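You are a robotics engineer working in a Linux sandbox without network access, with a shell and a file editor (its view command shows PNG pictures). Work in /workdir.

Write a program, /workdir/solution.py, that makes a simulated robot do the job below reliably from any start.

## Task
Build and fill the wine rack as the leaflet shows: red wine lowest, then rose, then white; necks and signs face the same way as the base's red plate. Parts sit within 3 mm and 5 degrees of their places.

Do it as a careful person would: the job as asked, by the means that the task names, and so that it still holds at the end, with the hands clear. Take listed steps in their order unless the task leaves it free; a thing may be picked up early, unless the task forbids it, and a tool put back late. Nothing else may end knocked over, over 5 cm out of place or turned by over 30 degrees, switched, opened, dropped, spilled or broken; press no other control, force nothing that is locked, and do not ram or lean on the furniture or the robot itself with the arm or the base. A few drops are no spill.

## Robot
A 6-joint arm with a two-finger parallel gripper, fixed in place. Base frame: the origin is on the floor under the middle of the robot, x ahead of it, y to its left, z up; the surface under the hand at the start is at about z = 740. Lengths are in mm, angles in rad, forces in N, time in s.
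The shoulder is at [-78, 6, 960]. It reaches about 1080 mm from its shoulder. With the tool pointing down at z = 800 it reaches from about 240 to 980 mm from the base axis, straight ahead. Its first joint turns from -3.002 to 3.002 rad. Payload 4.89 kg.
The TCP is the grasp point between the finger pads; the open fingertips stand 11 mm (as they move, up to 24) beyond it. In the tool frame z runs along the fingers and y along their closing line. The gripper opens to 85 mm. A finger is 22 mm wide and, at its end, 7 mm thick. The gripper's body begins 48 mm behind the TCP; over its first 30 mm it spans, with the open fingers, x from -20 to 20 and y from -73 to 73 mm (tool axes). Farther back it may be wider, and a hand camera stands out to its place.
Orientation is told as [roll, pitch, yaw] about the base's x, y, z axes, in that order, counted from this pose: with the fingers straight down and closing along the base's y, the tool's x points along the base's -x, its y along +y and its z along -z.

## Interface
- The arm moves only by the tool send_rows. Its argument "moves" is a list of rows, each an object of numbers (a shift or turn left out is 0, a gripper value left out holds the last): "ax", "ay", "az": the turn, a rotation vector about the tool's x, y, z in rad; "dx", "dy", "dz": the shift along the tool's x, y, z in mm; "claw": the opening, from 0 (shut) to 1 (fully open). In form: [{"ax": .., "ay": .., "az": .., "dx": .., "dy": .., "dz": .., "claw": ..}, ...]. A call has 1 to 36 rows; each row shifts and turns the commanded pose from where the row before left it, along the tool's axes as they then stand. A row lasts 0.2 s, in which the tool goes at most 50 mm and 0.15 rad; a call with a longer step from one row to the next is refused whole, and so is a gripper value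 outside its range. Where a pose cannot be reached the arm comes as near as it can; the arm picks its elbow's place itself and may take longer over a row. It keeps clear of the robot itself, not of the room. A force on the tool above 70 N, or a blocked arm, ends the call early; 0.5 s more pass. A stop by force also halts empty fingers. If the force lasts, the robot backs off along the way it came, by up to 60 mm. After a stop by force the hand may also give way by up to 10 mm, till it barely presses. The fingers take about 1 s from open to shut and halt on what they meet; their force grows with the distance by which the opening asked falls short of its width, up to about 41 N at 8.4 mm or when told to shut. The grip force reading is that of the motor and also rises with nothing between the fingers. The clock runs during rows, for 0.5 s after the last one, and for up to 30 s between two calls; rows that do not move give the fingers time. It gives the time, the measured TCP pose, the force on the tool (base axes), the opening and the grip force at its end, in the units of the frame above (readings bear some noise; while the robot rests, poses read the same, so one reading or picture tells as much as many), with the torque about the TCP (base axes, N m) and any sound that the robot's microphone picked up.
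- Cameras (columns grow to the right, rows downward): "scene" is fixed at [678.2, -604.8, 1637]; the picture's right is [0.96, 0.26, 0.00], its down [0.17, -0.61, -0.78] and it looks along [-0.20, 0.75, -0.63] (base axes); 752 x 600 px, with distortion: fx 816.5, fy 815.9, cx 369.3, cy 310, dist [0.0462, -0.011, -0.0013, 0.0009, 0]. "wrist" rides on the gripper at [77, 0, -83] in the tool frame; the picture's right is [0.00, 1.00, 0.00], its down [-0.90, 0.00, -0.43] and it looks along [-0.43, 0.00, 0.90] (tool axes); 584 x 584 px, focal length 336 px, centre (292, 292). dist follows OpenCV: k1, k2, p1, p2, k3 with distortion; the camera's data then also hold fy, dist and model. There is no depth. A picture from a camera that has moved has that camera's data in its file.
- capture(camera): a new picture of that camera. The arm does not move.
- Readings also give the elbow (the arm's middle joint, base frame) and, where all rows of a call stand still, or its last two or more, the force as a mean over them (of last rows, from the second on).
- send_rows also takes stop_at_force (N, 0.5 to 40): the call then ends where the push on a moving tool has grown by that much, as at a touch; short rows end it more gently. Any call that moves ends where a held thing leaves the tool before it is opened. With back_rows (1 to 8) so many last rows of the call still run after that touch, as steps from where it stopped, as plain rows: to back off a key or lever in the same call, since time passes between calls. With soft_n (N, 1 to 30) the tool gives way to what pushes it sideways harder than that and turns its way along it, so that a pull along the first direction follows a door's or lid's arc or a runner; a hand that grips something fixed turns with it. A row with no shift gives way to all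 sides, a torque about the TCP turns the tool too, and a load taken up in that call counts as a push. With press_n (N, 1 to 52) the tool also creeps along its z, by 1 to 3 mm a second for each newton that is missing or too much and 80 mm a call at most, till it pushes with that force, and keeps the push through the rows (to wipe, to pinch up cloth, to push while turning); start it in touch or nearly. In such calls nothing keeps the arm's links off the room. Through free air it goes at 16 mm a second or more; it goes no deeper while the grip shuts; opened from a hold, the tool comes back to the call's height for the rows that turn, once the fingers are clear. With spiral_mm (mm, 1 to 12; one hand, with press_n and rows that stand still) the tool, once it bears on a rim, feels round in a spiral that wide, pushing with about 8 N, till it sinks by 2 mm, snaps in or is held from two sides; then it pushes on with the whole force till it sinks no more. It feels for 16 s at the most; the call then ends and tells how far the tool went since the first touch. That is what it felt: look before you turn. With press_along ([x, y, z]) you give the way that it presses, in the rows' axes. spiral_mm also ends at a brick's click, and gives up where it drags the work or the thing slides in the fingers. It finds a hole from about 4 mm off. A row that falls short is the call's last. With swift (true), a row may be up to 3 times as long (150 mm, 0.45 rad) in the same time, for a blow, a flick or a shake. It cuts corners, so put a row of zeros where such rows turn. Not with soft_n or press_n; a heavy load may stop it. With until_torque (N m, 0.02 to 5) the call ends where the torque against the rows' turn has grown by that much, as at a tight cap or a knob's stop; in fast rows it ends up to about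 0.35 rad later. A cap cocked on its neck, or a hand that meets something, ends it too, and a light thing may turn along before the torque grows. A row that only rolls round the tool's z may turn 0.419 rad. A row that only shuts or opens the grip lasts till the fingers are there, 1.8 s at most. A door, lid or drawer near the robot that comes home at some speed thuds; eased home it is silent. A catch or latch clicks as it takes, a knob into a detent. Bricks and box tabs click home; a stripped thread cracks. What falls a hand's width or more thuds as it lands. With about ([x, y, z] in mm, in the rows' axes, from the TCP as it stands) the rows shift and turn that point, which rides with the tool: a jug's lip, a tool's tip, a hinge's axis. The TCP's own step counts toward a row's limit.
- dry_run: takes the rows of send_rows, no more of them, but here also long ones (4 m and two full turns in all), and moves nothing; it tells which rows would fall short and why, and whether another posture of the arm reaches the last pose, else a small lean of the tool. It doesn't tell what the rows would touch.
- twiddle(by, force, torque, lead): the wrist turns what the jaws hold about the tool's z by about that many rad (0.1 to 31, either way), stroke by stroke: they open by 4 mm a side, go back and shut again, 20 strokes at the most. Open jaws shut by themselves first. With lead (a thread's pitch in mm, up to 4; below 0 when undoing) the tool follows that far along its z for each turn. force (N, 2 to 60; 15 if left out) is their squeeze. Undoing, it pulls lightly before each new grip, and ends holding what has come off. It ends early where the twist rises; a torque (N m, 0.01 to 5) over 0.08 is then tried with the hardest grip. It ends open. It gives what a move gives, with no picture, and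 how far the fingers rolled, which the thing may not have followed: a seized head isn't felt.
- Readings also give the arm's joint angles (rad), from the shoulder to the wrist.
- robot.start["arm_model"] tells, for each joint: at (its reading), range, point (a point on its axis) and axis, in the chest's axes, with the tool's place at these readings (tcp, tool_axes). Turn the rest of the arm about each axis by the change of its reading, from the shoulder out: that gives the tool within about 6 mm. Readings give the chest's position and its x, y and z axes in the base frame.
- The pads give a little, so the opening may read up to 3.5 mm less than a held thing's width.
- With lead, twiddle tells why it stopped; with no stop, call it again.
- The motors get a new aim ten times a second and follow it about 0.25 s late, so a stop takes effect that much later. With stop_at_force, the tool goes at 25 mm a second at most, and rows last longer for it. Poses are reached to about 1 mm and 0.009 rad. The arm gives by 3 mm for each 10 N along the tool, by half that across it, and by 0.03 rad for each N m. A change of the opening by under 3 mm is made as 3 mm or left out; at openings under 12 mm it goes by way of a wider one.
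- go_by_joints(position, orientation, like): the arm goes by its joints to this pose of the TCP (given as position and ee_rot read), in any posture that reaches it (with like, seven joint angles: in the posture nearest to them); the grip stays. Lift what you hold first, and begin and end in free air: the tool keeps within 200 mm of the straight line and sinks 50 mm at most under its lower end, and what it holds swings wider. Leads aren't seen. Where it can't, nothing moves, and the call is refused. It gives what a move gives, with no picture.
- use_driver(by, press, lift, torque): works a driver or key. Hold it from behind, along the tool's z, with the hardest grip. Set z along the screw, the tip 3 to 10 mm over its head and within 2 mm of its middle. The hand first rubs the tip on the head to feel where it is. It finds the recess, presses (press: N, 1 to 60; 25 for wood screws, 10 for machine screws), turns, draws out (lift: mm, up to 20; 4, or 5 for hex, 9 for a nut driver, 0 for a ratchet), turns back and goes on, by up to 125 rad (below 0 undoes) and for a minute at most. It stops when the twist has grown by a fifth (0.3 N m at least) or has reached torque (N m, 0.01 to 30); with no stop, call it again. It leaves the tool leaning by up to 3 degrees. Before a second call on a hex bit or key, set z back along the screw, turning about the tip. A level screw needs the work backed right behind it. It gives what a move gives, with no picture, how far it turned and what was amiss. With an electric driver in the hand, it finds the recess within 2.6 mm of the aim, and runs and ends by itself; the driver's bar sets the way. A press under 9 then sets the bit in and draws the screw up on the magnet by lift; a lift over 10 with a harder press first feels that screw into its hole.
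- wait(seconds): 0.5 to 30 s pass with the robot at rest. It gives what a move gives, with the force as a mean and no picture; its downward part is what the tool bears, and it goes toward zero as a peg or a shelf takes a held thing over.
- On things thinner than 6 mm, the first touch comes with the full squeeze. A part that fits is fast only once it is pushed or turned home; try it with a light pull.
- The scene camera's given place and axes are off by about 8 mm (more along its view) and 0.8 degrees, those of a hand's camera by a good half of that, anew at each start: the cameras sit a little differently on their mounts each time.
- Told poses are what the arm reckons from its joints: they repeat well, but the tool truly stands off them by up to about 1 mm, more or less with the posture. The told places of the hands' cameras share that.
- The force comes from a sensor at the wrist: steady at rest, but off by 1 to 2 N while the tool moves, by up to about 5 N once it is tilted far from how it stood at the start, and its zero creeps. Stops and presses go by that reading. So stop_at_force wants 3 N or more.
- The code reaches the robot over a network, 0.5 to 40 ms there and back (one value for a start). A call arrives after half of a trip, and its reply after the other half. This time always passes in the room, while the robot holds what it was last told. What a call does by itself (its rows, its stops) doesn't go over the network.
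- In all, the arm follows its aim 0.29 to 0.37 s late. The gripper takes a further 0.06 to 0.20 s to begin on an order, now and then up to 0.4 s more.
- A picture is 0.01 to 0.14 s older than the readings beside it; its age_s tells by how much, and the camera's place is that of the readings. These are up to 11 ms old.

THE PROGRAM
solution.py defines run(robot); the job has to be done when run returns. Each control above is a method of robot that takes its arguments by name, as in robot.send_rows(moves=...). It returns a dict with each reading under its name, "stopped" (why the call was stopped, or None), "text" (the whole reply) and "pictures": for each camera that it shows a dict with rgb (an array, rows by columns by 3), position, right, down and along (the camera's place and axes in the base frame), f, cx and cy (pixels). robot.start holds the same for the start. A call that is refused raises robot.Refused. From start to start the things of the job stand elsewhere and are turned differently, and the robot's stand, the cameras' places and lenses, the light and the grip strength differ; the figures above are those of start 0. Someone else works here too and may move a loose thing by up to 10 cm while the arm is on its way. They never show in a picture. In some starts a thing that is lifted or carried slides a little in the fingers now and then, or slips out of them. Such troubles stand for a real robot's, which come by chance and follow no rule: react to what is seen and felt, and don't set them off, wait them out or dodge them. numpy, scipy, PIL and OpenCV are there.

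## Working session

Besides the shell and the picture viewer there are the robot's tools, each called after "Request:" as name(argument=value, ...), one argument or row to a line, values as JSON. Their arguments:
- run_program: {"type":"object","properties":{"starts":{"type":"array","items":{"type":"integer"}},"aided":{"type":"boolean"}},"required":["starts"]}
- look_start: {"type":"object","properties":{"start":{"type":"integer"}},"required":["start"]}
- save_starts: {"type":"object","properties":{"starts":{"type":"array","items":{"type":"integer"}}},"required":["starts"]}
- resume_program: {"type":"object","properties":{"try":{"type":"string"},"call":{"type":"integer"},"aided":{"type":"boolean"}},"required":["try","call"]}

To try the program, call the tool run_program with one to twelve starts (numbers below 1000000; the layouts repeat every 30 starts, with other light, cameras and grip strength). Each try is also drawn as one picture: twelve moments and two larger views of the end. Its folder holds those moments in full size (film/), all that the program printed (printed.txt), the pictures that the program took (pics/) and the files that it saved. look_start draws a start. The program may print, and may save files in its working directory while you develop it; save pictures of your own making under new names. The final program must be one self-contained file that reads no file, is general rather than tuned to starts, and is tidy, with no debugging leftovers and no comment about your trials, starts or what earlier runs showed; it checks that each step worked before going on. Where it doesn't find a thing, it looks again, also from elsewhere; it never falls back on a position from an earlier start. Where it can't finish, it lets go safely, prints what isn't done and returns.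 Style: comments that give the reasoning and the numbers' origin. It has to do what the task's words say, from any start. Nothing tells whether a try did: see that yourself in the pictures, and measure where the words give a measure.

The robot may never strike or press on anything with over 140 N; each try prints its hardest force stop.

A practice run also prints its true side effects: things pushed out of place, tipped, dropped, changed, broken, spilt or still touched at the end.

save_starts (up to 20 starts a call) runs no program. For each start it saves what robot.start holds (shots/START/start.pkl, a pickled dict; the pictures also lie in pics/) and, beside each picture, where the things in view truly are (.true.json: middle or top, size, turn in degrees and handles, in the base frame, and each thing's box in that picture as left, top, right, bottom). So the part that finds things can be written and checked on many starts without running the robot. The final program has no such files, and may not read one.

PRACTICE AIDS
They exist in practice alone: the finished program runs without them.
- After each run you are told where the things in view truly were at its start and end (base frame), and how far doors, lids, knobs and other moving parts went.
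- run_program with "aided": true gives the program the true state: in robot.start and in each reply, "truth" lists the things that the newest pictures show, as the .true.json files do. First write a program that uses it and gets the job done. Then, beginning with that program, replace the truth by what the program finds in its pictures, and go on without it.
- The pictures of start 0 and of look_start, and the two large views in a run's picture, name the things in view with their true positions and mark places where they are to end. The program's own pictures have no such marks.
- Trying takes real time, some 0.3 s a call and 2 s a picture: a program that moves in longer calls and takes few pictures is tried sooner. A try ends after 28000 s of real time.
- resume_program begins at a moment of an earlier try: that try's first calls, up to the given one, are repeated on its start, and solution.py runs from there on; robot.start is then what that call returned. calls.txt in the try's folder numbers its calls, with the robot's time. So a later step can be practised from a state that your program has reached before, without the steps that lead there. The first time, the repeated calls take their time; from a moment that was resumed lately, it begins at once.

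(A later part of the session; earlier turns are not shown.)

View /workdir/v/a.png

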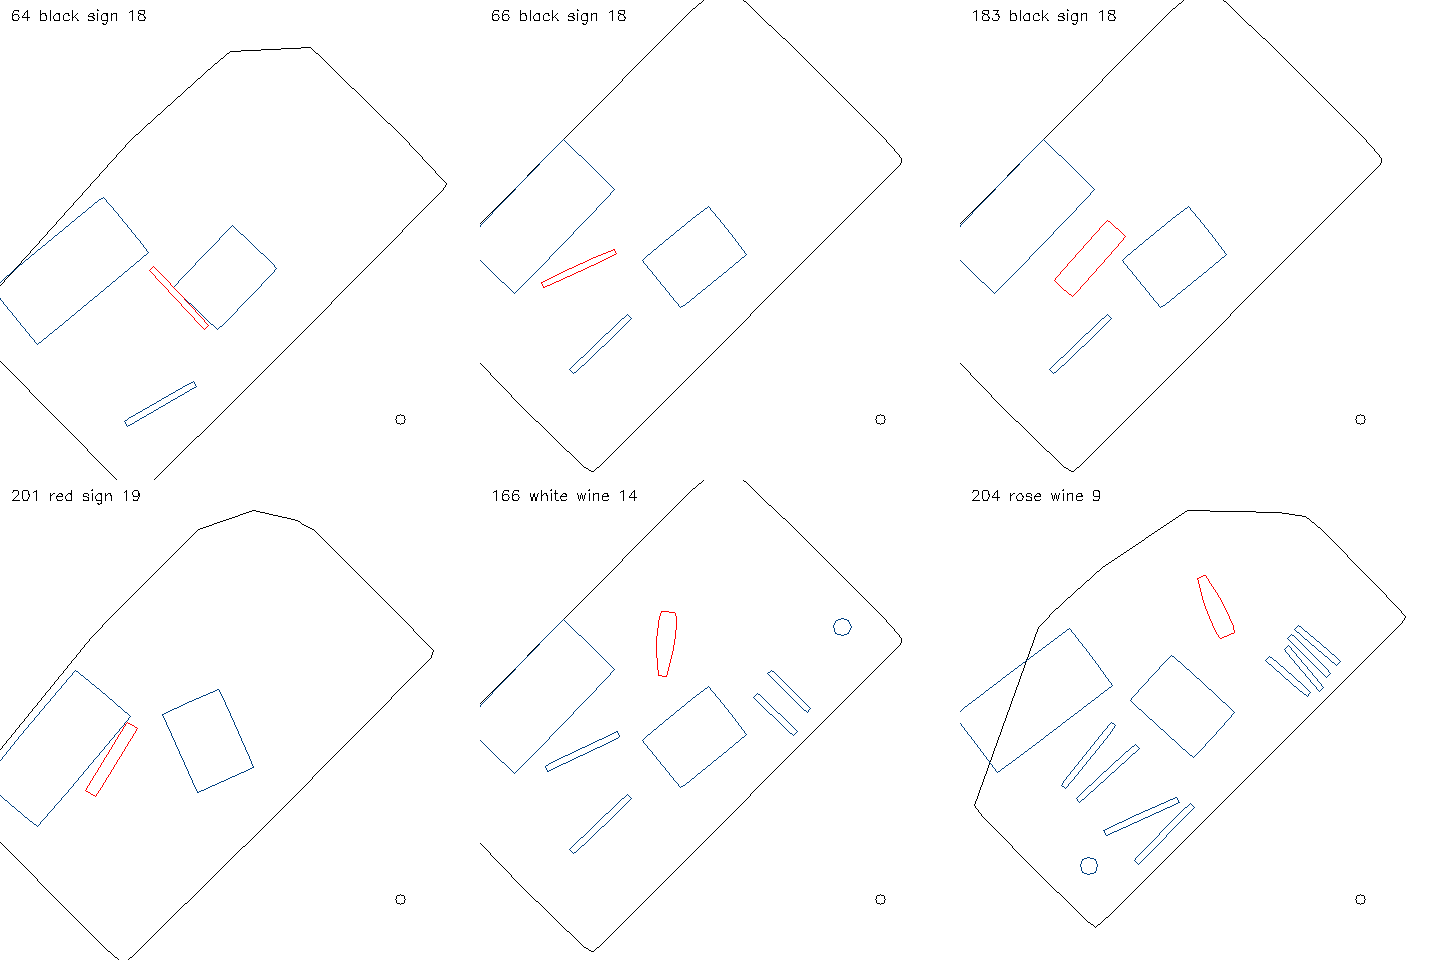

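```bash
cd /workdir && ls && wc -l src/*.py && ps aux | grep python | head
```

```text
S.pkl
b0.py
b1.py
b2.py
b3.py
b4.py
b5.py
b6.py
b7.py
c1.py
c2.py
c3.py
c4.py
c5.py
c6.py
c7.py
c8.py
c9.py
cal.pkl
cases.py
d1.py
d2.py
d3.py
d4.py
d5.py
dev.py
e.py
e1.py
e2.py
e3.py
e4.py
e5.py
e6.py
e7.py
ed.py
exp_head.py
fake.py
fin.py
fin.sh
geo.py
h1.py
h2.py
h3.py
h4.py
h5.py
k1.py
k10.py
k11.py
k12.py
k13.py
k2.py
k3.py
k4.py
k5.py
k6.py
k7.py
k8.py
k9.py
kin.py
lay
lg.sh
m0.txt
m1.txt
mc.py
mcv.py
mk.sh
mkexp.sh
mkres.py
mont.py
o1.txt
o2.txt
okq.pkl
old_90_job.txt
p1.py
p2.py
p3.py
p4.py
p5.py
pics
q.py
q2.py
q3.py
q4.py
q5.py
q6.py
q7.py
q8.py
rect.py
runs
shots
sol_025.py
solution.py
src
src_v1
src_v2
src_v3
src_v4
st.py
start0
t1.py
t10.py
t2.py
t3.py
t4.py
t5.py
t6.py
t7.py
t8.py
t9.py
tail_stop.py
tr.py
u1.py
unused.py
v
wrap.py
x1.py
x2.py
x3.py
x5.py
    87 src/00_head.py
    63 src/10_kin.py
   200 src/20_parts.py
   160 src/30_view.py
   168 src/40_fit.py
   263 src/50_find.py
   219 src/55_hunt.py
   118 src/60_arm.py
   173 src/70_space.py
   288 src/80_look.py
   539 src/85_plan.py
   275 src/90_job.py
  2553 total
agent     5011  0.0  0.0   4320  2652 ?        S    20:49   0:00 grep python
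```

```bash
cd /workdir && cat src/85_plan.py
```

```text
# ---------------------------------------------------------------- the leaflet

LEVEL_PITCH, RAIL_Z, BOARD_Z, BOTTLE_Z = 78.0, 24.0, 48.0, 72.0  # from the notches' and cradles' depths
BOTTLE_FOOT_Y = 102.0  # measured in the leaflet's drawing from above


def leaflet_steps(base):
    """The kinds of part in their order, each with its place in the base's axes (front is -y).

    Of two like parts the farther goes first, so that the hand need not reach over the other.
    """
    far = 1.0 if base.pose[:3, 0] @ (base.middle - HUB) > 0 else -1.0
    steps = []
    for level, wine in enumerate(WINES):
        z = level * LEVEL_PITCH
        steps += [("oak rail", level_frame(0, RAIL_Y, z + RAIL_Z, 0)),
                  ("dark rail", level_frame(0, -RAIL_Y, z + RAIL_Z, 0))]
        steps += [(wine, frame((side * CRADLE_X, BOTTLE_FOOT_Y, z + BOTTLE_Z), turn(EX * np.pi / 2)))
                  for side in (far, -far)]
        steps += [("side board", level_frame(side * BOARD_X, 0, z + BOARD_Z, np.pi / 2)) for side in (far, -far)]
    top = len(WINES) * LEVEL_PITCH + RAIL_Z
    return steps + [("black sign", level_frame(0, RAIL_Y, top, 0)), ("red sign", level_frame(0, -RAIL_Y, top, 0))]


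# ---------------------------------------------------------------- grasps

BACK = 85.0  # the empty hand comes in from this far along its fingers
LEAVE = 45.0  # and draws back this far after letting go
HOVER = 34.0  # a part is measured this high over its place; the deepest joint overlaps by 20 mm
# `pose` is the tool's in the part's axes as the hand comes in, `held` once the pads have squared the part.
Grasp = collections.namedtuple("Grasp", "cost pose held opening width")


def pinch(cost, centre, axes, opening, width, roll=0.0):
    """A grasp with the pads' working middle, 12 mm beyond the TCP, at this point."""
    rolled = turn(EX * roll) @ axes
    return Grasp(cost, frame(centre - 12 * rolled[:, 2], rolled), frame(centre - 12 * axes[:, 2], axes), opening, width)


def turned(grasp, by):
    return grasp._replace(pose=by @ grasp.pose, held=by @ grasp.held)


def top_grasps(thing):
    """Across a bar's thickness, from above, with the camera toward -x: it sees about 95 mm along the bar."""
    if "sign" in thing.kind:  # a sign has no notch on top, so its end must show
        places = [(-30, 0), (-48, 1), (-66, 3)]
    elif thing.kind == "side board":
        places = [(0, 0), (-25, 1), (12, 1)]
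    else:  # a rail is full height only between its cradles and beside its notches
        places = [(0, 0), (-70, 4)]
    # A style is the grip's depth, the opening, the roll and a cost; the shallow one fits between close neighbours.
    # Beyond the reach of the upright hand it rolls over the bar, which then tips into the pads.
    styles = [(10, 29, 0, 0), (4, 23, 0, 2.5)] + [
        (7, (THICK + 24 * np.sin(roll)) / np.cos(roll) + 9, side * roll, 4 + 10 * roll)
        for roll in np.radians([12, 22, 32, 40]) for side in (-1, 1)]
    for (x, extra), lean, (deep, opening, roll, odd) in itertools.product(
            places, np.radians([0, 15, -15, 30, -30, 45, -45]), styles):
        if roll == 0 or abs(lean) < 0.3:
            yield pinch(extra + odd + 4 * abs(lean), np.array([x, 0, thing.high[2] - deep]),
                        turn(EY * lean) @ DOWN, opening, THICK, roll)


def under_grasps(thing):
    """For a bar that has landed upside down."""
    return [turned(grasp, upside_down(thing)) for grasp in top_grasps(thing)]


def side_grasps(thing):
    """Across the height of a bar that lies on its side, where both of its edges are straight.

    The fingertips' lowest corner stays 3 mm short of the far face, or more where the bar leans.
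    """
    places = {"side board": (25, 72)}.get(thing.kind, (35, 66, 108) if "sign" in thing.kind else (72, 108))
    height, sideways = thing.high[2], np.array([EX, EZ, -EY]).T
    for x, lean, spin, (reach, spare, odd) in itertools.product(
            (0, *places, *np.negative(places)), np.radians([0, 22, -22, 45, -45]), (0, np.pi),
            ((5, 13, 0), (5, 7, 1.5), (1, 8, 2.5), (-2, 7, 4))):
        axes = turn(EZ * lean) @ sideways @ turn(EZ * spin)
        tip = (reach - 11 * abs(np.sin(lean))) / np.cos(lean)
        centre = np.array([x, 0, height / 2]) + (tip + 12 - fingertip(height)) * axes[:, 2]
        if abs(lean) < 0.5 or reach > 0:
            yield pinch(abs(x) / 30 + odd, centre, axes, height + spare, height)


def body_grasps(_):
    """Across a bottle's body near its centre of weight, at an angle to its axis.

    The steeper the angle, the higher the grasp must be for the palm to pass the shoulder.
    The camera is on the side where the bottle slants away from it.
    """
    for (angle, z, cost), (opening, odd) in itertools.product(
            [(90, 80, 0), (76, 84, 0.2), (62, 88, 0.4), (53, 96, 1.2), (45, 100, 2), (104, 76, 0.5), (118, 72, 1)],
            [(74, 0), (60, 3)]):
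        for spin in [0] * (angle <= 90) + [np.pi] * (angle >= 90):
            axes = turn(-EY * np.radians(angle)) @ DOWN @ turn(EZ * spin)
            yield pinch(cost + odd, z * EZ + 9 * axes[:, 2], axes, opening, 2 * BOTTLE_R)


def cap_grasps(_):
    """Only to move a standing bottle, whose weight then hangs below the pads.

    The arm reaches farthest with the hand about 65 degrees off the vertical, and with the fingertips.
    """
    for angle, short in itertools.product(np.radians([0, 15, 30, 45, 60, 70]), (0, 6)):
        axes = turn(-EY * angle) @ DOWN
        yield pinch(3 * angle + short / 3, 166 * EZ - short * axes[:, 2], axes, 50, 2 * CAP_R)


def cleat_grasps(_):
    """On a cleat of the base, with the fingertips 3 mm over its plate."""
    for y, lean, yaw in itertools.product((0, 25, -25), np.radians([0, 20, -20]), (np.pi / 2, -np.pi / 2)):
        yield pinch(abs(y) / 25 + 4 * abs(lean), np.array([BOARD_X, y, PLATE + 15 + 10 * abs(lean)]),
                    turn(EZ * yaw) @ turn(EY * lean) @ DOWN, 30, THICK)


def end_holds(part, along, way, floor):
    """Holds that slide a part this way over the table; `along` is its length's direction.

    A pinch on a bar's very end could not carry it, but can drag it. A push
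    with the shut fingers, which begins 5 mm short of it, needs no room beside it.
    """
    across, corners = np.cross(EZ, along), part.corners()
    half, top, holds = (part.high - part.low).max() / 2, corners[:, 2].max(), []
    if part.level and not part.is_bottle:
        width = np.ptp(corners @ across)
        holds += [(0, end * (half - 6) * along, top - 20, release_opening(width), width) for end in (1, -1)]
    if abs(way @ along) > 0.9:
        holds += [(2 + abs(aside) / 4, aside * across - (half + 16) * way, tips, 1, 0)
                  for aside in (0, 4, -4) for tips in (part.middle[2] - 4, top - 12)]
    for (cost, offset, tips, opening, width), spin in itertools.product(holds, (0, np.pi)):
        x, y, _ = part.middle + offset
        tool = frame((x, y, max(tips, floor + 4) + fingertip(width)),
                     turn(EZ * (np.arctan2(along[1], along[0]) + spin)) @ DOWN)
        yield Grasp(cost, inverse(part.pose) @ tool, None, opening, width)


@functools.lru_cache(maxsize=None)
def grasps(kind, *families):
    """These families' grasps, or those that can set a part in the rack; the best first."""
    thing, found = Thing(kind, np.eye(4)), []
    for family in families or [body_grasps if thing.is_bottle else top_grasps]:
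        for grasp in family(thing):
            points, gaps = hand_points(round(grasp.width))
            # Only the pads may touch the part; and nearer than 25 mm to the lens it would fill the picture.
            if (thing.distance(apply(grasp.held, points[gaps > PAD_GAP])).min() > 0
                    and thing.distance(apply(grasp.held, MOUNT[:3, 3])) > 25):
                found += [grasp, turned(grasp, HALF_TURN)] if "sign" in kind else [grasp]
    return sorted(found, key=lambda grasp: grasp.cost)


def alike(thing):
    """The turns about its own z that leave a part as it was."""
    if thing.is_bottle:
        return [frame(axes=turn(EZ * angle)) for angle in np.radians(np.arange(0, 360, 12))]
    return [np.eye(4)] if "sign" in thing.kind else [np.eye(4), HALF_TURN]


# A way to rest on the table: the moves that the rack is then still away, the part's
# own direction that points up, the grasps that bring it there and those that lead on.
Rest = collections.namedtuple("Rest", "moves up grasps onward")


def rests(kind):
    """A fallen bar can't be set upright in one go, as a finger would be under it. With the hand
    slanted along it, it is stood on its end; there a slanted grasp across its thickness is free."""
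    final = grasps(kind)
    handy = [grasp for grasp in final if grasp.cost < 2.5]
    if kind in WINES:
        return [Rest(1, -EX, final, handy), Rest(2, EZ, grasps(kind, cap_grasps), handy + grasps(kind, cap_grasps))]

    def slanted(options):
        return [grasp for grasp in options if abs(grasp.held[0, 2]) > 0.6 and grasp.cost < 4.5]

    side, under = grasps(kind, side_grasps), grasps(kind, under_grasps)
    signs = (1, -1) if "sign" in kind else (1,)
    return ([Rest(1, EZ, final, handy)]
            + [Rest(2, sign * EX, grasps(kind, side_grasps, under_grasps), slanted(final)) for sign in signs]
            + [Rest(3, sign * EY, side, slanted(side)) for sign in signs] + [Rest(3, -EZ, under, slanted(under))])


def backed(tool, by):
    """The pose drawn back along the fingers."""
    return shifted(tool, -by * tool[:3, 2])


def release_opening(width):
    """With 5.5 mm a side the fingers are clear of the part, and still of its neighbours in the rack."""
    return width + 11


# ---------------------------------------------------------------- choosing the next move

# A stretch of a move: its cost, the loose things in its way, and the room that it needs.
Leg = collections.namedtuple("Leg", "cost blockers sweep")
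NO_LEG = Leg(np.inf, [], None)
# A part's move to a goal pose; `place` is set if that is in the rack.
Move = collections.namedtuple("Move", "cost part grasp goal place legs", defaults=(None,) * 4 + ((),))
NO_MOVE = Move(np.inf)
DETOUR = 9.0  # the cost of an extra move, on the scale on which a 15 degree lean costs 1


def cheapest(moves):
    return min([NO_MOVE, *moves], key=lambda move: move.cost)


class Track:
    """The room that a thing needs as it is slid over the table, with some to spare."""

    def __init__(self, thing, by, spare):
        shares = np.linspace(0, 1, int(norm(by) / 20) + 2)[1:]
        self.points = np.vstack([apply(thing.pose, load_points(thing.kind)) + share * by for share in shares])
        self.spare = spare

    def to(self, thing):
        return thing.distance(self.points).min() - self.spare


class Planner(Scout):
    """Chooses what to move next, by which grasp, and where to."""

    def __init__(self, robot):
        super().__init__(robot)
        self.shunned = []  # tool poses that were tried and failed
        self.in_reach = {}  # parts that the full rack leaves within reach, with the pose checked

    @property
    def leaflet(self):
        return [t for t in self.things if t.kind == "leaflet"]

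    @property
    def fixed(self):
        return self.rack + self.leaflet

    @property
    def loose(self):
        fixed = self.fixed
        return [t for t in self.things if t not in fixed]

    def steps_done(self):
        """For each step of the leaflet, the part that sits at its place, or None."""
        return [next((part for part, taken in self.built.items() if np.allclose(place, taken)), None)
                for _, place in leaflet_steps(self.base)]

    def steps_left(self):
        return [step for step, part in zip(leaflet_steps(self.base), self.steps_done()) if not part]

    def leg(self, tool, back, opening, part, fixed, loose, margin=0.0):
        """The cost of coming to a tool pose along the fingers and leaving it upward, or the reverse.

        A margin below zero is for checking a move once it is under way: the spare room may then be used up.
        """
        if tool[2, 2] > 0.02 or any(np.all(np.less(gap(tool, other), (6, 0.1))) for other in self.shunned):
            return NO_LEG
        along = straight(tool, -back * tool[:3, 2])
        up = along and straight(tool, HOVER * EZ)
        if not up:
            return NO_LEG
        path = along + up[1:]
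        sweep = Sweep(path, opening)
        if sweep.lowest.min() < self.table.z + min(margin, 0):
            return NO_LEG
        room = min(sweep.to_walls(self.table), sweep.to_robot() - 4)  # the way out may take the hand 4 mm nearer
        for thing in fixed:
            room = room if room < margin or thing is part else min(room, sweep.to(thing))
        if room < margin:
            return NO_LEG
        rooms = {thing: sweep.to(thing) for thing in loose if thing is not part}
        blockers = [thing for thing in rooms if rooms[thing] < min(margin, 0)]
        room = min([room] + [r for r in rooms.values() if r >= 0])
        # The hand's shape is known to about 3 mm: room for thrice that, and 4 mm over the table, is free of cost.
        tight = max(0, 9 - room) / 3 + max(0, self.table.z + 4 - sweep.lowest.min()) / 4
        strained = min(max(map(strain, path)), np.inf if margin >= 0 else DETOUR)
        return Leg(tight + strained + DETOUR * len(blockers), blockers, sweep)

    def best_put(self, part, goal, held, width, fixed, loose, margin=0.0):
        """The best leg to set a part at the goal, and the turn of the part that it takes."""
        best = (NO_LEG, None)
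        for spin in alike(part):
            tool = goal @ spin @ held
            uneven = 4 * abs(tool[2, 1])  # a level grip lets go evenly
            if uneven < best[0].cost:
                leg = self.leg(tool, LEAVE, release_opening(width), part, fixed, loose, margin)
                if leg.cost + uneven < best[0].cost:
                    best = (leg._replace(cost=leg.cost + uneven), spin)
        return best

    def best_pick(self, part, grasp, fixed, loose, margin=0.0):
        """The best leg to take a part by a grasp, and that grasp as turned for it."""
        best = (NO_LEG, None)
        for spin in alike(part):
            tool = part.pose @ spin @ grasp.pose
            uneven = 4 * abs(tool[2, 1]) * part.is_bottle
            if uneven < best[0].cost:
                leg = self.leg(tool, BACK, grasp.opening, part, fixed, loose, margin)
                if leg.cost + uneven < best[0].cost:
                    best = (leg._replace(cost=leg.cost + uneven), turned(grasp, spin))
        return best

    def best_move(self, parts, goal, options, picks=None):
        """The cheapest move of one of the parts to the goal; `picks` keeps results for further goals."""
        best, fixed, loose, picks = NO_MOVE, self.fixed, self.loose, {} if picks is None else picks
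        points = apply(goal, load_points(parts[0].kind))
        there = [t for t in loose if t.distance(points).min() < 3]
        hindering = {part: over(part, loose) + [t for t in there if t is not part]
                     for part in parts if not over(part, fixed)}
        for (k, grasp), part in itertools.product(enumerate(options), hindering):
            # What the rack would shut off is used up first.
            bias = grasp.cost + (2.0 if part in self.in_reach else 0.0) + DETOUR * len(hindering[part])
            if bias >= best.cost:
                continue
            if (k, part) not in picks:
                picks[k, part] = self.best_pick(part, grasp, fixed, loose)
            pick, chosen = picks[k, part]
            if bias + pick.cost < best.cost:
                put, _ = self.best_put(part, goal, grasp.held, grasp.width, fixed, loose)
                if bias + pick.cost + put.cost < best.cost:
                    legs = pick._replace(blockers=hindering[part] + pick.blockers), put
                    best = Move(bias + pick.cost + put.cost, part, chosen, goal, None, legs)
        return best

    def can_take(self, part, options, obstacles, margin):
        """Whether a part can be taken by one of these grasps with so much room to spare."""
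        spins = alike(part)[::2 if part.is_bottle and part.upright else 1]
        return not over(part, obstacles) and any(
            self.leg(part.pose @ spin @ grasp.pose, BACK, grasp.opening, part, obstacles, [], margin).cost < 4
            for grasp in options for spin in spins)

    def fixed_after(self, steps):
        """What will stand fast once these steps are done."""
        return self.fixed + [Thing(kind, self.base.pose @ place) for kind, place in steps]

    def free_spots(self, part, up):
        """Poses on the table for a part with this side up, the roomiest and handiest first."""
        low, cell = self.table.hull.min(0), 10.0
        grid = np.dstack(np.meshgrid(*map(np.arange, low, self.table.hull.max(0), (cell, cell)), indexing="ij"))
        points = np.dstack([grid, np.full(grid.shape[:2], self.table.z + 15)])
        inside = np.array([self.table.inside(p) for p in grid.reshape(-1, 2)]).reshape(grid.shape[:2])
        # Keep well off the edge, over which a thing could roll or topple, and off the growing rack.
        clear = np.min([inside - (10 if up[2] else 60)] + [t.distance(points) - (45 if t is self.base else 0)
                                                           for t in self.things if t is not part], 0)
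        yaws = [0.0] if part.is_bottle and up[2] else np.radians(np.arange(0, 360, 30))
        centres = grid[::3, ::3].reshape(-1, 2)
        reach = norm(centres - HUB[:2])
        scored = []
        for yaw in yaws:
            pose = level_frame(0, 0, self.table.z, yaw) @ part.resting(up)
            cells = np.round((centres[:, None] + apply(pose, load_points(part.kind))[:, :2] - low) / cell).astype(int)
            room = clear[tuple(np.clip(cells, 0, np.array(clear.shape) - 1).transpose(2, 0, 1))].min(1)
            # An open finger needs 24 mm; the arm is freest to lean the hand about 620 mm from its first axis.
            score = np.minimum(room, 90) - 0.15 * np.abs(reach - 620)
            score[(room < 24) | (reach < 380) | (reach > 900)] = -np.inf
            for _ in range(12 if len(yaws) > 1 else 40):
                k = score.argmax()
                if score[k] > -np.inf:
                    scored.append((score[k], shifted(pose, [*centres[k], 0])))
                    score[norm(centres - centres[k]) < 65] = -np.inf
        return [pose for _, pose in sorted(scored, key=lambda item: -item[0])]

    def move_aside(self, part, rest, good):
        """A move of the part to a rest on a free spot of which `good` approves."""
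        best, picks, tried = NO_MOVE, {}, 0
        if part.is_bottle and rest.up[2] and not part.upright:  # it would swing round in a grip on its cap
            return NO_MOVE
        for count, spot in enumerate(self.free_spots(part, rest.up)):
            move = self.best_move([part], spot, rest.grasps, picks)
            if all(pick.cost == np.inf for pick, _ in picks.values()):
                break
            if move.cost < best.cost - 1 and good(Thing(part.kind, spot)):
                best = move
            tried += best.cost < np.inf
            if tried > 12 or (tried > 5 and not best.legs[1].blockers) or count > 80:  # later spots are poorer
                break
        return best

    def stow(self, part, steps, sweeps=()):
        """A move of the part to where it is out of these sweeps' way and stays within reach.

        It stands upright there if it can; a bar is not left on its end.
        """
        full = self.fixed_after(steps)
        ways = rests(part.kind)[::-1] if part.is_bottle else [rest for rest in rests(part.kind) if not rest.up[0]]
        for rest in ways:
            move = self.move_aside(part, rest, lambda thing: all(sweep.to(thing) > 10 for sweep in sweeps)
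                                   and self.can_take(thing, rest.onward, full, 10))
            if move.cost < np.inf:
                return move
        return NO_MOVE

    def detour(self, parts, goal, best):
        """A move on the table after which a part allows a grasp that its place needs, if that beats `best`."""
        fixed, loose, kind = self.fixed, self.loose, parts[0].kind
        finals = [(grasp.cost + self.best_put(parts[0], goal, grasp.held, grasp.width, fixed, [])[0].cost, grasp)
                  for grasp in grasps(kind)]
        least = min(cost for cost, _ in finals)
        handy = [grasp for cost, grasp in finals if cost < least + 3]
        for rest, part in itertools.product(rests(kind), parts):
            others = fixed + [t for t in loose if t is not part]
            onward = handy if rest.moves == 1 else grasps(kind) if part.is_bottle else rest.onward
            if least + rest.moves * DETOUR < best.cost:
                move = self.move_aside(part, rest, lambda thing: self.can_take(thing, onward, others, 3))
                best = cheapest([best, move._replace(cost=move.cost + least + rest.moves * DETOUR)])
        return best

    def base_move(self, steps):
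        """The shortest drag of the base that brings all its places within reach, if they are not."""
        base, loose, leaflet = self.base, self.loose, self.leaflet
        upper = [(Thing(kind, np.eye(4)), place) for kind, place in steps[-8:] if kind not in WINES]

        def serves(pose):
            return all(any(grasp.cost + self.best_put(part, pose @ place, grasp.held, THICK, leaflet, [])[0].cost < 5
                           for grasp in grasps(part.kind) if grasp.cost < 4) for part, place in upper[::-1])

        best = NO_MOVE
        for angle in [] if serves(base.pose) else bearing(base.middle) + np.radians([0, 20, -20, 40, -40, 60, -60]):
            way = -np.array([np.cos(angle), np.sin(angle), 0])
            far = next((d for d in range(25, 351, 25) if serves(shifted(base.pose, d * way))), None)
            if far is None or min(map(self.table.inside, base.corners() + far * way)) < 20:
                continue
            track, goal = Track(base, far * way, 10), shifted(base.pose, far * way)
            if any(track.to(t) < 0 for t in leaflet):
                continue
            slide = Leg(far / 50, [t for t in loose if track.to(t) < 0], track)
            for grasp in grasps("base", cleat_grasps):
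                bias = slide.cost + DETOUR * len(slide.blockers) + grasp.cost
                if bias < best.cost:
                    pick, chosen = self.best_pick(base, grasp, leaflet, loose)
                    put = self.leg(goal @ chosen.held, LEAVE, grasp.opening, base, leaflet, loose) if chosen else NO_LEG
                    legs = pick, put, slide
                    best = cheapest([best, Move(bias + pick.cost + put.cost, base, chosen, goal, None, legs)])
        return best

    def shoves(self, part):
        """Slides that free a part from a neighbour too close for a grasp; in each direction the shortest."""
        length, others = part.pose[:3, 2 if part.is_bottle else 0], [t for t in self.things if t is not part]
        options = [grasp for rest in rests(part.kind) for grasp in rest.grasps if grasp.cost < 7]
        if abs(length[2]) > 0.3 or part.moves > 5 or self.can_take(part, options, others, 0):
            return
        firm = [t for t in others if t in self.fixed or t.is_bottle]  # loose bars may be nudged
        along = unit(length * [1, 1, 0])

        def frees(by):
            there, track = Thing(part.kind, shifted(part.pose, by)), Track(part, by, -2)
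            return (min(map(self.table.inside, there.corners())) > 20 and all(track.to(t) > 0 for t in firm)
                    and self.can_take(there, options, others, 5))

        for angle in np.radians(np.arange(0, 360, 45)):
            way = turn(EZ * angle) @ along
            holds = [(hold, self.leg(part.pose @ hold.pose, BACK, hold.opening, None, self.things, []).cost)
                     for hold in end_holds(part, along, way, self.table.z)]
            holds = [(hold, cost) for hold, cost in holds if cost < np.inf]
            far = next((far for far in (45, 80, 115, 155) if holds and frees(far * way)), None)
            for hold, cost in holds if far else []:
                path = straight(part.pose @ hold.pose, far * way)
                sweeps = [Sweep(path, hold.opening), Track(part, far * way, -2)] if path else []
                nudged = [t for t in others if any(sweep.to(t) < 0 for sweep in sweeps)]
                if path and not any(t in firm for t in nudged):
                    yield Move(hold.cost + cost + far / 50 + 4 * len(nudged), part, hold, shifted(part.pose, far * way))

    def endangered(self, steps):
        """The later parts that the next step would put out of reach."""
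        for part in self.loose:
            if part in self.in_reach and gap(self.in_reach[part], part.pose)[0] < 5:
                continue
            self.in_reach.pop(part, None)
            options = [grasp for rest in rests(part.kind) for grasp in rest.grasps if rest.up[0] or rest.up[2] > 0]
            if part.is_bottle and not part.upright:
                options = grasps(part.kind)
            last = max([k for k, step in enumerate(steps) if step[0] == part.kind], default=0)
            if self.can_take(part, options, self.fixed_after(steps[:last]), 5):
                self.in_reach[part] = part.pose
            elif (part.kind != steps[0][0] and not self.can_take(part, options, self.fixed_after(steps[:1]), 5)
                  and self.can_take(part, options, self.fixed, 0)):
                yield part

    def step_move(self, kind, place):
        """The move that does a step, or the first of several that lead there."""
        goal, parts = self.base.pose @ place, [t for t in self.loose if t.kind == kind]
        # A part that is on the rack already goes first, as it is in the others' way.
        parts = [t for t in parts if over(self.base, [t]) or t.middle[2] > self.table.z + 125] or parts
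        faced = [t for t in parts if t.faced]
        move = self.best_move(faced, goal, grasps(kind))._replace(place=place) if faced else NO_MOVE
        return self.detour(parts, goal, move) if move.cost > DETOUR + 2 else move

    def next_move(self, steps):
        """The next move toward the first of these steps, which may be one that only clears the way."""
        move = NO_MOVE if self.built else self.base_move(steps)
        for part in list(self.endangered(steps)):
            move = move if move.cost < np.inf or part.moves > 3 else self.stow(part, steps)
        move = move if move.cost < np.inf else self.step_move(*steps[0])
        sweeps = []
        for _ in range(4):
            blockers = [thing for leg in move.legs for thing in leg.blockers]
            if not blockers:
                return move
            sweeps += [leg.sweep for leg in move.legs]
            move = self.stow(blockers[0], steps, sweeps)
        return NO_MOVE

    def slides(self, move):
        """Whether the thing stays on the table all the way."""
        return move.part is self.base or move.grasp.held is None

    def passable(self, move):
        """Whether the arm has ways to the part, with it to the goal, and away; shuns the end at which it has none."""
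        part, grasp = move.part, move.grasp
        pick = part.pose @ grasp.pose
        if not self.space.route(self.arm.pose, backed(pick, BACK), grasp.opening):
            self.shunned.append(pick)
            return False
        if self.slides(move):
            return True
        _, spin = self.best_put(part, move.goal, grasp.held, grasp.width, self.fixed, self.loose)
        put = move.goal @ spin @ grasp.held
        space, load = Space(self.table, [t for t in self.things if t is not part]), (part, inverse(grasp.held))
        if (space.route(shifted(pick, HOVER * EZ), shifted(put, HOVER * EZ), grasp.width, load)
                and space.exits(backed(put, LEAVE), release_opening(grasp.width), None, 0.0)):
            return True
        self.shunned.append(put if space.exits(shifted(pick, HOVER * EZ), grasp.width, load, 0.0) else pick)
        return False

    def choose(self, steps):
        """The next move for which the arm has a way. Only if there is none may the hand pass the table's edge."""
        wanted = [t for t in self.loose if t.kind == steps[0][0]]
        for leeway in (0.0, 30.0, 70.0):
            self.table.leeway = leeway
            for _ in range(12):
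                if wanted:
                    move = self.next_move(steps)
                else:  # it may be hidden under another
                    move = cheapest(self.stow(t, steps) for t in self.loose if not t.level)
                for parts in (wanted, self.loose) if wanted else ():
                    move = move if move.cost < np.inf else cheapest(shove for t in parts for shove in self.shoves(t))
                if move.cost == np.inf:
                    break
                if self.passable(move):
                    return move
        return NO_MOVE
```

```bash
cd /workdir && cat src/90_job.py && cat mc.py && tail -5 m0.txt m1.txt; grep -c . m0.txt m1.txt
```

```text
# ---------------------------------------------------------------- doing the job

IN_HAND = np.array([3, 0.7, 2, 0.004, 0.04, 0.004])  # a part can slide and turn along the pads, hardly across
PATIENCE = 24  # moves and setbacks allowed for one step of the leaflet
TOUCH, PUSH = 8.0, 20.0  # N: to find the seat, and to get a part down a chamfer on which it sticks


class GiveUp(Exception):
    """The job cannot be finished."""


class Builder(Planner):
    """Carries out the planner's moves and checks each stage."""

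    def __init__(self, robot):
        super().__init__(robot)
        self.move = None  # the move in hand
        self.puts = 0  # how often the held part was tried at its goal

    def holds(self):
        return -4.5 < self.arm.opening - self.move.grasp.width < 2  # the pads give by up to 3.5 mm

    def view_from_above(self, thing, near=None):
        """A picture from where the hand is clear of the bottles; the slant lets a side face show."""
        height = max(self.table.z + 380 - thing.middle[2], 260)
        return self.view_of(thing.middle, 70 * unit((HUB - thing.middle) * [1, 1, 0]) + height * EZ, near)

    def pick(self):
        """Looks from above, then from close by, feels its way in and grips the part."""
        part, grasp = self.move.part, self.move.grasp
        views = self.view_from_above(part, joints_for(backed(part.pose @ grasp.pose, BACK)))
        if views:
            self.confirm(part, views)
            self.inspect(views)
        if not self.travel(backed(part.pose @ grasp.pose, BACK), grasp.opening):
            self.shunned.append(part.pose @ grasp.pose)
            raise Setback(f"there is no way to the {part.kind}")
        self.confirm(part, views + [self.look()])
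        tool = part.pose @ grasp.pose
        self.arm.line(backed(tool, BACK - 25))
        met = self.arm.feel(tool)
        if not met:
            self.arm.grip(0)
        print("   gripped", met, self.arm.opening, self.arm.reading["grasp_force"], self.arm.force, np.round(gap(tool, self.arm.pose), 3))  #DEV
        if met or not self.holds():
            self.shunned.append(tool)
            self.arm.grip(grasp.opening)
            self.arm.line(backed(tool, BACK), pace=0.3)
            raise Setback(f"the grip on the {part.kind} failed", part.middle)
        return tool

    def lift(self, tool):
        """Takes up the gripped part. What the hand missed `tool` by stays in the grip, except across the pads."""
        miss = inverse(self.arm.pose) @ tool
        miss = frame(miss[:3, 3] * [1, 0, 1], turn(turn_of(miss[:3, :3]) * EY))
        self.things.remove(self.move.part)
        self.move.part.moves += 1
        self.load, self.puts = (self.move.part, miss @ inverse(self.move.grasp.held)), 0
        up = self.space.rise(self.arm.pose, self.arm.opening, self.load, HOVER)
        self.arm.line(shifted(self.arm.pose, up), pace=0.2)

    def measure_grip(self, view):
        """Fits the held part in a picture; if it has slid far, it is sought first.

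        The edge of a bottle's label can pass for its foot. So its fit also starts from
        further along it, and that one wins which accounts for the most edge points.
        """
        part, axes = self.load[0], view.tool[:3, :3]
        expected, fits = Thing(part.kind, part.pose), []
        along, widths, slides = expected.pose[:3, 2], (4, 2.5, 1.5, 1), [0]
        if part.is_bottle:
            view, widths, slides = view.over_palm(), (6, *widths), [0, -18, 18, -36, 36]
        for slid, ranges in [(0, {})] + [(s, {0: 13, 2: 12, 4: 0.12}) for s in slides] + [(0, {0: 24, 2: 18, 4: 0.3})]:
            part.pose = shifted(expected.pose, slid * along)
            if ranges:
                snap([part], [view], [], ranges, axes)
            refine([[part]], [view], [], IN_HAND, axes, widths=widths)
            share = support(part, [view], [])[0]
            merit = np.sum(matches(part, [view], [])[0] - 0.3) if part.is_bottle else share
            fits.append((merit * (0.95 if ranges else 1), share, part.pose))
            if share > 0.82 and not part.is_bottle:
                break
        _, share, part.pose = max(fits, key=lambda fit: fit[0])
        slid = (part.middle - expected.middle) @ along
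        if part.is_bottle and abs(slid) < 3:  # along itself, the fit is no better than the one before
            part.pose = shifted(part.pose, -0.5 * slid * along)
        print("   in hand", [round(float(f[0]), 2) for f in fits], round(share, 2), np.round(axes.T @ (part.middle - expected.middle), 2), np.round(axes.T @ turn_of(part.pose[:3, :3] @ expected.pose[:3, :3].T), 3))  #DEV
        if not self.holds() or share < (0.56 if part.is_bottle else 0.47):  # right fits have 0.7 or more
            raise Setback(f"the {part.kind} is not in the fingers as it was")
        self.load = (part, inverse(view.tool) @ part.pose)

    def sight(self):
        """One picture measures both the held part and the rack, so the arm's and the camera's errors cancel."""
        view = self.look()
        self.measure_grip(view)
        if self.move.place is not None and self.support(self.rack, [view])[1] > 40:
            self.confirm(self.base, [view])
        return view

    def put(self):
        """Sets the held part down at the move's goal, which for a place in the rack follows the base."""
        part, place, width = self.load[0], self.move.place, self.move.grasp.width
        self.puts += 1

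        def goal():
            return self.move.goal if place is None else self.base.pose @ place

        def tool(height):
            return shifted(goal() @ spin @ inverse(self.load[1]), height * EZ)

        leg, spin = self.best_put(part, goal(), inverse(self.load[1]), width, self.fixed, self.loose, -1.5)
        if spin is None or leg.blockers:
            raise Setback(f"there is no room to set the {part.kind} down")
        # A first look from high above shows whether anything was moved near the goal.
        for way in self.space.exits(tool(HOVER), width, self.load, BOTTLE_LENGTH)[:1]:
            if self.travel(arm_points(way[-1])[0]):
                self.inspect([self.sight()])
        if not self.travel(tool(HOVER)):
            self.shunned.append(tool(0))
            raise Setback(f"there is no way to set the {part.kind} down")
        # On a chamfer it stands 4 mm high. As the height can be 3 mm off, the last go leaves that to the camera.
        for allowed in (3.2, 3.2, 6.0):
            self.sight()
            if self.leg(tool(0), LEAVE, release_opening(width), part, self.things, [], -3.0).cost == np.inf:
                raise Setback(f"the {part.kind} has slid too far in the fingers")
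            print("   off", np.round(tool(HOVER)[:3, 3] - self.arm.pose[:3, 3], 2), round(gap(tool(HOVER), self.arm.pose)[1], 4))  #DEV
            # From just over the deepest joint to 4 mm below the seat, as the arm gives by 3 mm for each 10 N.
            self.arm.line(tool(26), pace=0.2)
            self.arm.feel(tool(-4), 2.0, TOUCH)
            print("   down", np.round(self.arm.pose[:3, 3] - tool(0)[:3, 3], 2), self.arm.force)  #DEV
            if place is not None and not part.is_bottle and self.arm.pose[2, 3] > tool(2.5)[2, 3]:
                self.arm.feel(tool(-8), 2.0, PUSH)
                print("   pushed", np.round(self.arm.pose[:3, 3] - tool(0)[:3, 3], 2), self.arm.force)  #DEV
            if self.arm.pose[2, 3] < tool(allowed)[2, 3]:
                break
            self.arm.line(tool(HOVER), pace=0.2)
        else:
            raise Setback(f"the {part.kind} does not go home", goal()[:3, 3])
        part.pose, part.level = goal() @ spin, place is None
        self.let_go()
        if place is None:
            self.confirm(part, self.view_from_above(part) or [self.look()])
        else:
            views = self.view_of(part.middle, 260 * EZ) or [self.look()]
            self.confirm(self.base, views)
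            self.steady(views)
            part.pose, self.built[part] = goal() @ spin, place
            self.audit(views, part)

    def let_go(self):
        """Opens the fingers and draws them back."""
        self.arm.grip(release_opening(self.move.grasp.width))
        self.things.append(self.load[0])
        self.load = None
        self.arm.line(backed(self.arm.pose, LEAVE), pace=0.3)

    def put_back(self):
        """Lowers the held part by feel onto a free spot, or else where it is; returns the place."""
        part, width = self.load[0], self.move.grasp.width
        ups = [rest.up for rest in sorted(rests(part.kind), key=lambda rest: abs(rest.up[0]))]  # on end last
        for spot in (spot for up in ups for spot in self.free_spots(part, up)[:40]):
            leg, spin = self.best_put(part, spot, inverse(self.load[1]), width, self.fixed, self.loose)
            if spin is not None and not leg.blockers:
                if self.travel(shifted(spot @ spin @ inverse(self.load[1]), 70 * EZ)):
                    break
        while not self.arm.feel(shifted(self.arm.pose, -100 * EZ)) and self.arm.pose[2, 3] > self.table.z + 30:
            pass
        part.pose, part.level = self.arm.pose @ self.load[1], False
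        square(part, self.table)
        self.let_go()
        return part.middle

    def slide(self):
        """Slides the base by its cleat, or a part by its end, over the table."""
        part, start = self.move.part, self.arm.pose
        self.arm.feel(shifted(start, self.move.goal[:3, 3] - part.pose[:3, 3]), 5.0, PUSH)
        part.pose = shifted(part.pose, (self.arm.pose - start)[:3, 3] * [1, 1, 0])
        part.moves += 1
        self.arm.grip(self.move.grasp.opening)
        self.arm.line(backed(self.arm.pose, LEAVE), pace=0.3)
        if part is self.base:
            self.confirm(part, self.view_from_above(part) or [self.look()])
        else:  # its neighbour may have come along
            self.search(part.middle)

    def advance(self):
        """Makes one move toward the leaflet's next step."""
        if self.base is None:
            self.take_stock()
        if self.base is None:
            raise GiveUp("the base was not found")
        self.ensure_faced(self.base)
        steps = self.steps_left()
        kind = steps[0][0]
        if not any(t.kind == kind for t in self.loose):
            self.take_stock()
        for thing in [t for t in self.loose if t.kind == kind and abs(t.pose[2, 1]) < 0.3]:
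            self.ensure_faced(thing)
        self.move = self.choose(steps)
        if self.move.cost == np.inf:  # the model may be out of date
            self.shunned.clear()
            self.take_stock()
            steps = self.steps_left()
            self.move = self.choose(steps)
        if self.move.cost == np.inf:
            done = self.steps_done()
            later = [part for part in done[done.index(None):] if part]
            if not later:
                raise GiveUp(f"no {kind} can be brought to its place")
            del self.built[later[-1]]  # it may be in the way of a part that has to be set again
            return
        print(" ==", len(self.built), self.move.part.kind, self.move.place is not None, "t", round(self.arm.reading["clock"]), "cost", round(self.move.cost, 2), round(self.move.grasp.cost, 2), self.move.goal[2, :3].round())  #DEV
        tool = self.pick()
        if self.slides(self.move):
            self.slide()
        else:
            self.lift(tool)
            self.put()

    def recover(self, setback):
        """Finds out what is in the hand and what has changed on the table."""
        place = setback.place
        if self.load:
            self.arm.grip(0)
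            if self.arm.opening < 8:  # half of the thinnest part
                print(f"The {self.load[0].kind} has slipped out.")
                place, self.load = self.arm.pose[:3, 3], None
                self.arm.robot.wait(seconds=3)  # for it to stop rolling
        elif self.arm.reading["grasp_force"] > 10 and self.arm.opening > 8:  # stopped while dragging the base
            self.arm.grip(release_opening(self.arm.opening))
        if place is not None:
            self.search(place)

    def build(self):
        """Works through the leaflet. A held part has two tries at its goal before it is put back."""
        setback, most, tries = None, -1, 0
        while not self.base or self.steps_left() or setback:
            most, tries = (len(self.built), 0) if len(self.built) > most else (most, tries + 1)
            if tries > PATIENCE:
                raise GiveUp("too many tries have failed")
            try:
                if setback:
                    self.recover(setback)
                elif not self.load:
                    self.advance()
                elif self.puts < 2 and self.holds():
                    self.put()
                else:
                    self.search(self.put_back())
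                setback = None
            except Setback as new:
                print(f"Setback: {new}.")
                print("   at", len(self.built), self.arm.pose[:3, 3].round(), self.arm.opening)  #DEV
                setback = new

    def withdraw(self):
        """Puts down what is held, and takes the hand up into free air."""
        if self.load:
            self.put_back()
        for way in self.space.exits(self.arm.pose, self.arm.opening, None, UNSEEN)[:1]:
            self.travel(arm_points(way[-1])[0])


def run(robot):
    builder = Builder(robot)
    try:
        builder.build()
        print("The rack is built and filled.")
    except (GiveUp, robot.Refused) as reason:
        left = [kind for kind, _ in builder.steps_left()] if builder.base else ["everything"]
        print(f"Stopped, as {reason}. Not done: {', '.join(left)}.")
    try:
        builder.withdraw()
    except Setback as setback:
        print(f"The hand may not be clear: {setback}.")
from t10 import *
import os
LAY=[30,31,34,40,42,43,46,49,54,59,72]
def place_arm(b,here): b.arm.reading=dict(position=here[:3,3],ee_rot=Rotation.from_matrix(here[:3,:3]@DOWN).as_euler('xyz'),gripper_width=30,text="")
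def do(b,m):
    part,g=m.part,m.grasp; sp=np.eye(4)
    if not b.slides(m): sp=b.best_put(part,m.goal,g.held,g.width,b.fixed,b.loose)[1]; place_arm(b,backed(m.goal@sp@g.held,LEAVE)); part.level=True
    part.pose=m.goal@sp; part.moves+=1
    if m.place is not None: b.built[part]=m.place
    return ab(part.kind)+('' if m.place is not None else '>>' if b.slides(m) else '^_xyv'[0 if part.upright else 1 if part.is_bottle else 2+np.abs(part.pose[2,:3]).argmax()])+f'{m.cost:.0f}'
def snap_(b): return [(t.kind,t.pose.copy(),b.built.get(t),t.level) for t in b.things]
def load_(s,T):
    b=setup(s); b.things.clear()
    for k,p,bl,l in T:
        t=Thing(k,p); t.level=l; b.things.append(t)
        if bl is not None: b.built[t]=bl
    place_arm(b,frame((350,350,1200),DOWN)); return b
def stages(s):
    f=f'lay/st{s}.pkl'
    if not os.path.exists(f):
        b=load_(s,snap_(setup(s))); out=[]
        while b.steps_left():
            st=b.steps_left()
            if not any(t.kind==st[0][0] for t in b.loose): t=Thing(st[0][0],b.base.pose@st[0][1]); b.things.append(t); b.built[t]=st[0][1]; continue
            m=b.choose(st)
            if not b.slides(m): out.append((snap_(b),b.things.index(m.part),m.goal))
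            do(b,m)
        pickle.dump(out,open(f,'wb'))
    return pickle.load(open(f,'rb'))
def case(seed):
    r=np.random.default_rng(seed); s=LAY[r.integers(len(LAY))]; S=stages(s); T,i,goal=S[r.integers(len(S))]
    b=load_(s,T); part=b.things[i]; others=[t for t in b.things if t is not part]; yaw0=yaw_of(part.pose); a=part.middle; g=Thing(part.kind,goal).middle
    pts=load_points(part.kind,8); room=lambda P:min(t.distance(apply(P,pts)).min() for t in others)
    for _ in range(3000):
        u=r.random()*(r.random()<.5); xy=(a+u*(g-a))[:2]+r.normal(0,35,2)
        up=[-EX,-EX,EZ][r.integers(3)] if part.is_bottle else [EZ,EZ,EY,-EY,EY,-EY,-EZ][r.integers(7)]
        P=level_frame(*xy,740,yaw0+r.normal(0,.12) if u==0 and not part.is_bottle else r.uniform(0,7))@part.resting(up)
        if room(P)>0.3 and b.table.inside(xy)>10: break
    else: return None
    if r.random()<.5:
        d=turn(EZ*r.uniform(0,7))@EX
        for _ in range(25):
            if room(shifted(P,2*d))>0.3 and b.table.inside((P[:3,3]+2*d))>15: P=shifted(P,2*d)
    part.pose=P; square(part,b.table); return s,b,part,room(P)
def run_case(seed):
    c=case(seed)
    if not c: return
    s,b,part,rm=c; t0=time.time(); out=[]; up=part.pose[2,:3].round(); n0=len(b.built); at=part.middle.round()
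    for _ in range(60):
        st=b.steps_left()
        if not st or part in b.built: break
        if not any(t.kind==st[0][0] for t in b.loose): t=Thing(st[0][0],b.base.pose@st[0][1]); b.things.append(t); b.built[t]=st[0][1]; continue
        m=b.choose(st)
        if m.cost==np.inf: out.append('FAIL'); break
        out.append(do(b,m))
    else: out.append('FAIL-LOOP')
    print(seed,s,n0,part.kind,up,at,round(rm),' '.join(out),f'{time.time()-t0:.0f}s',flush=True)
if __name__=='__main__':
    for seed in (range(*map(int,sys.argv[2:])) if sys.argv[1]=='r' else map(int,sys.argv[1:])): run_case(seed)
m0.txt:141
m1.txt:144tail: option used in invalid context -- 5
```

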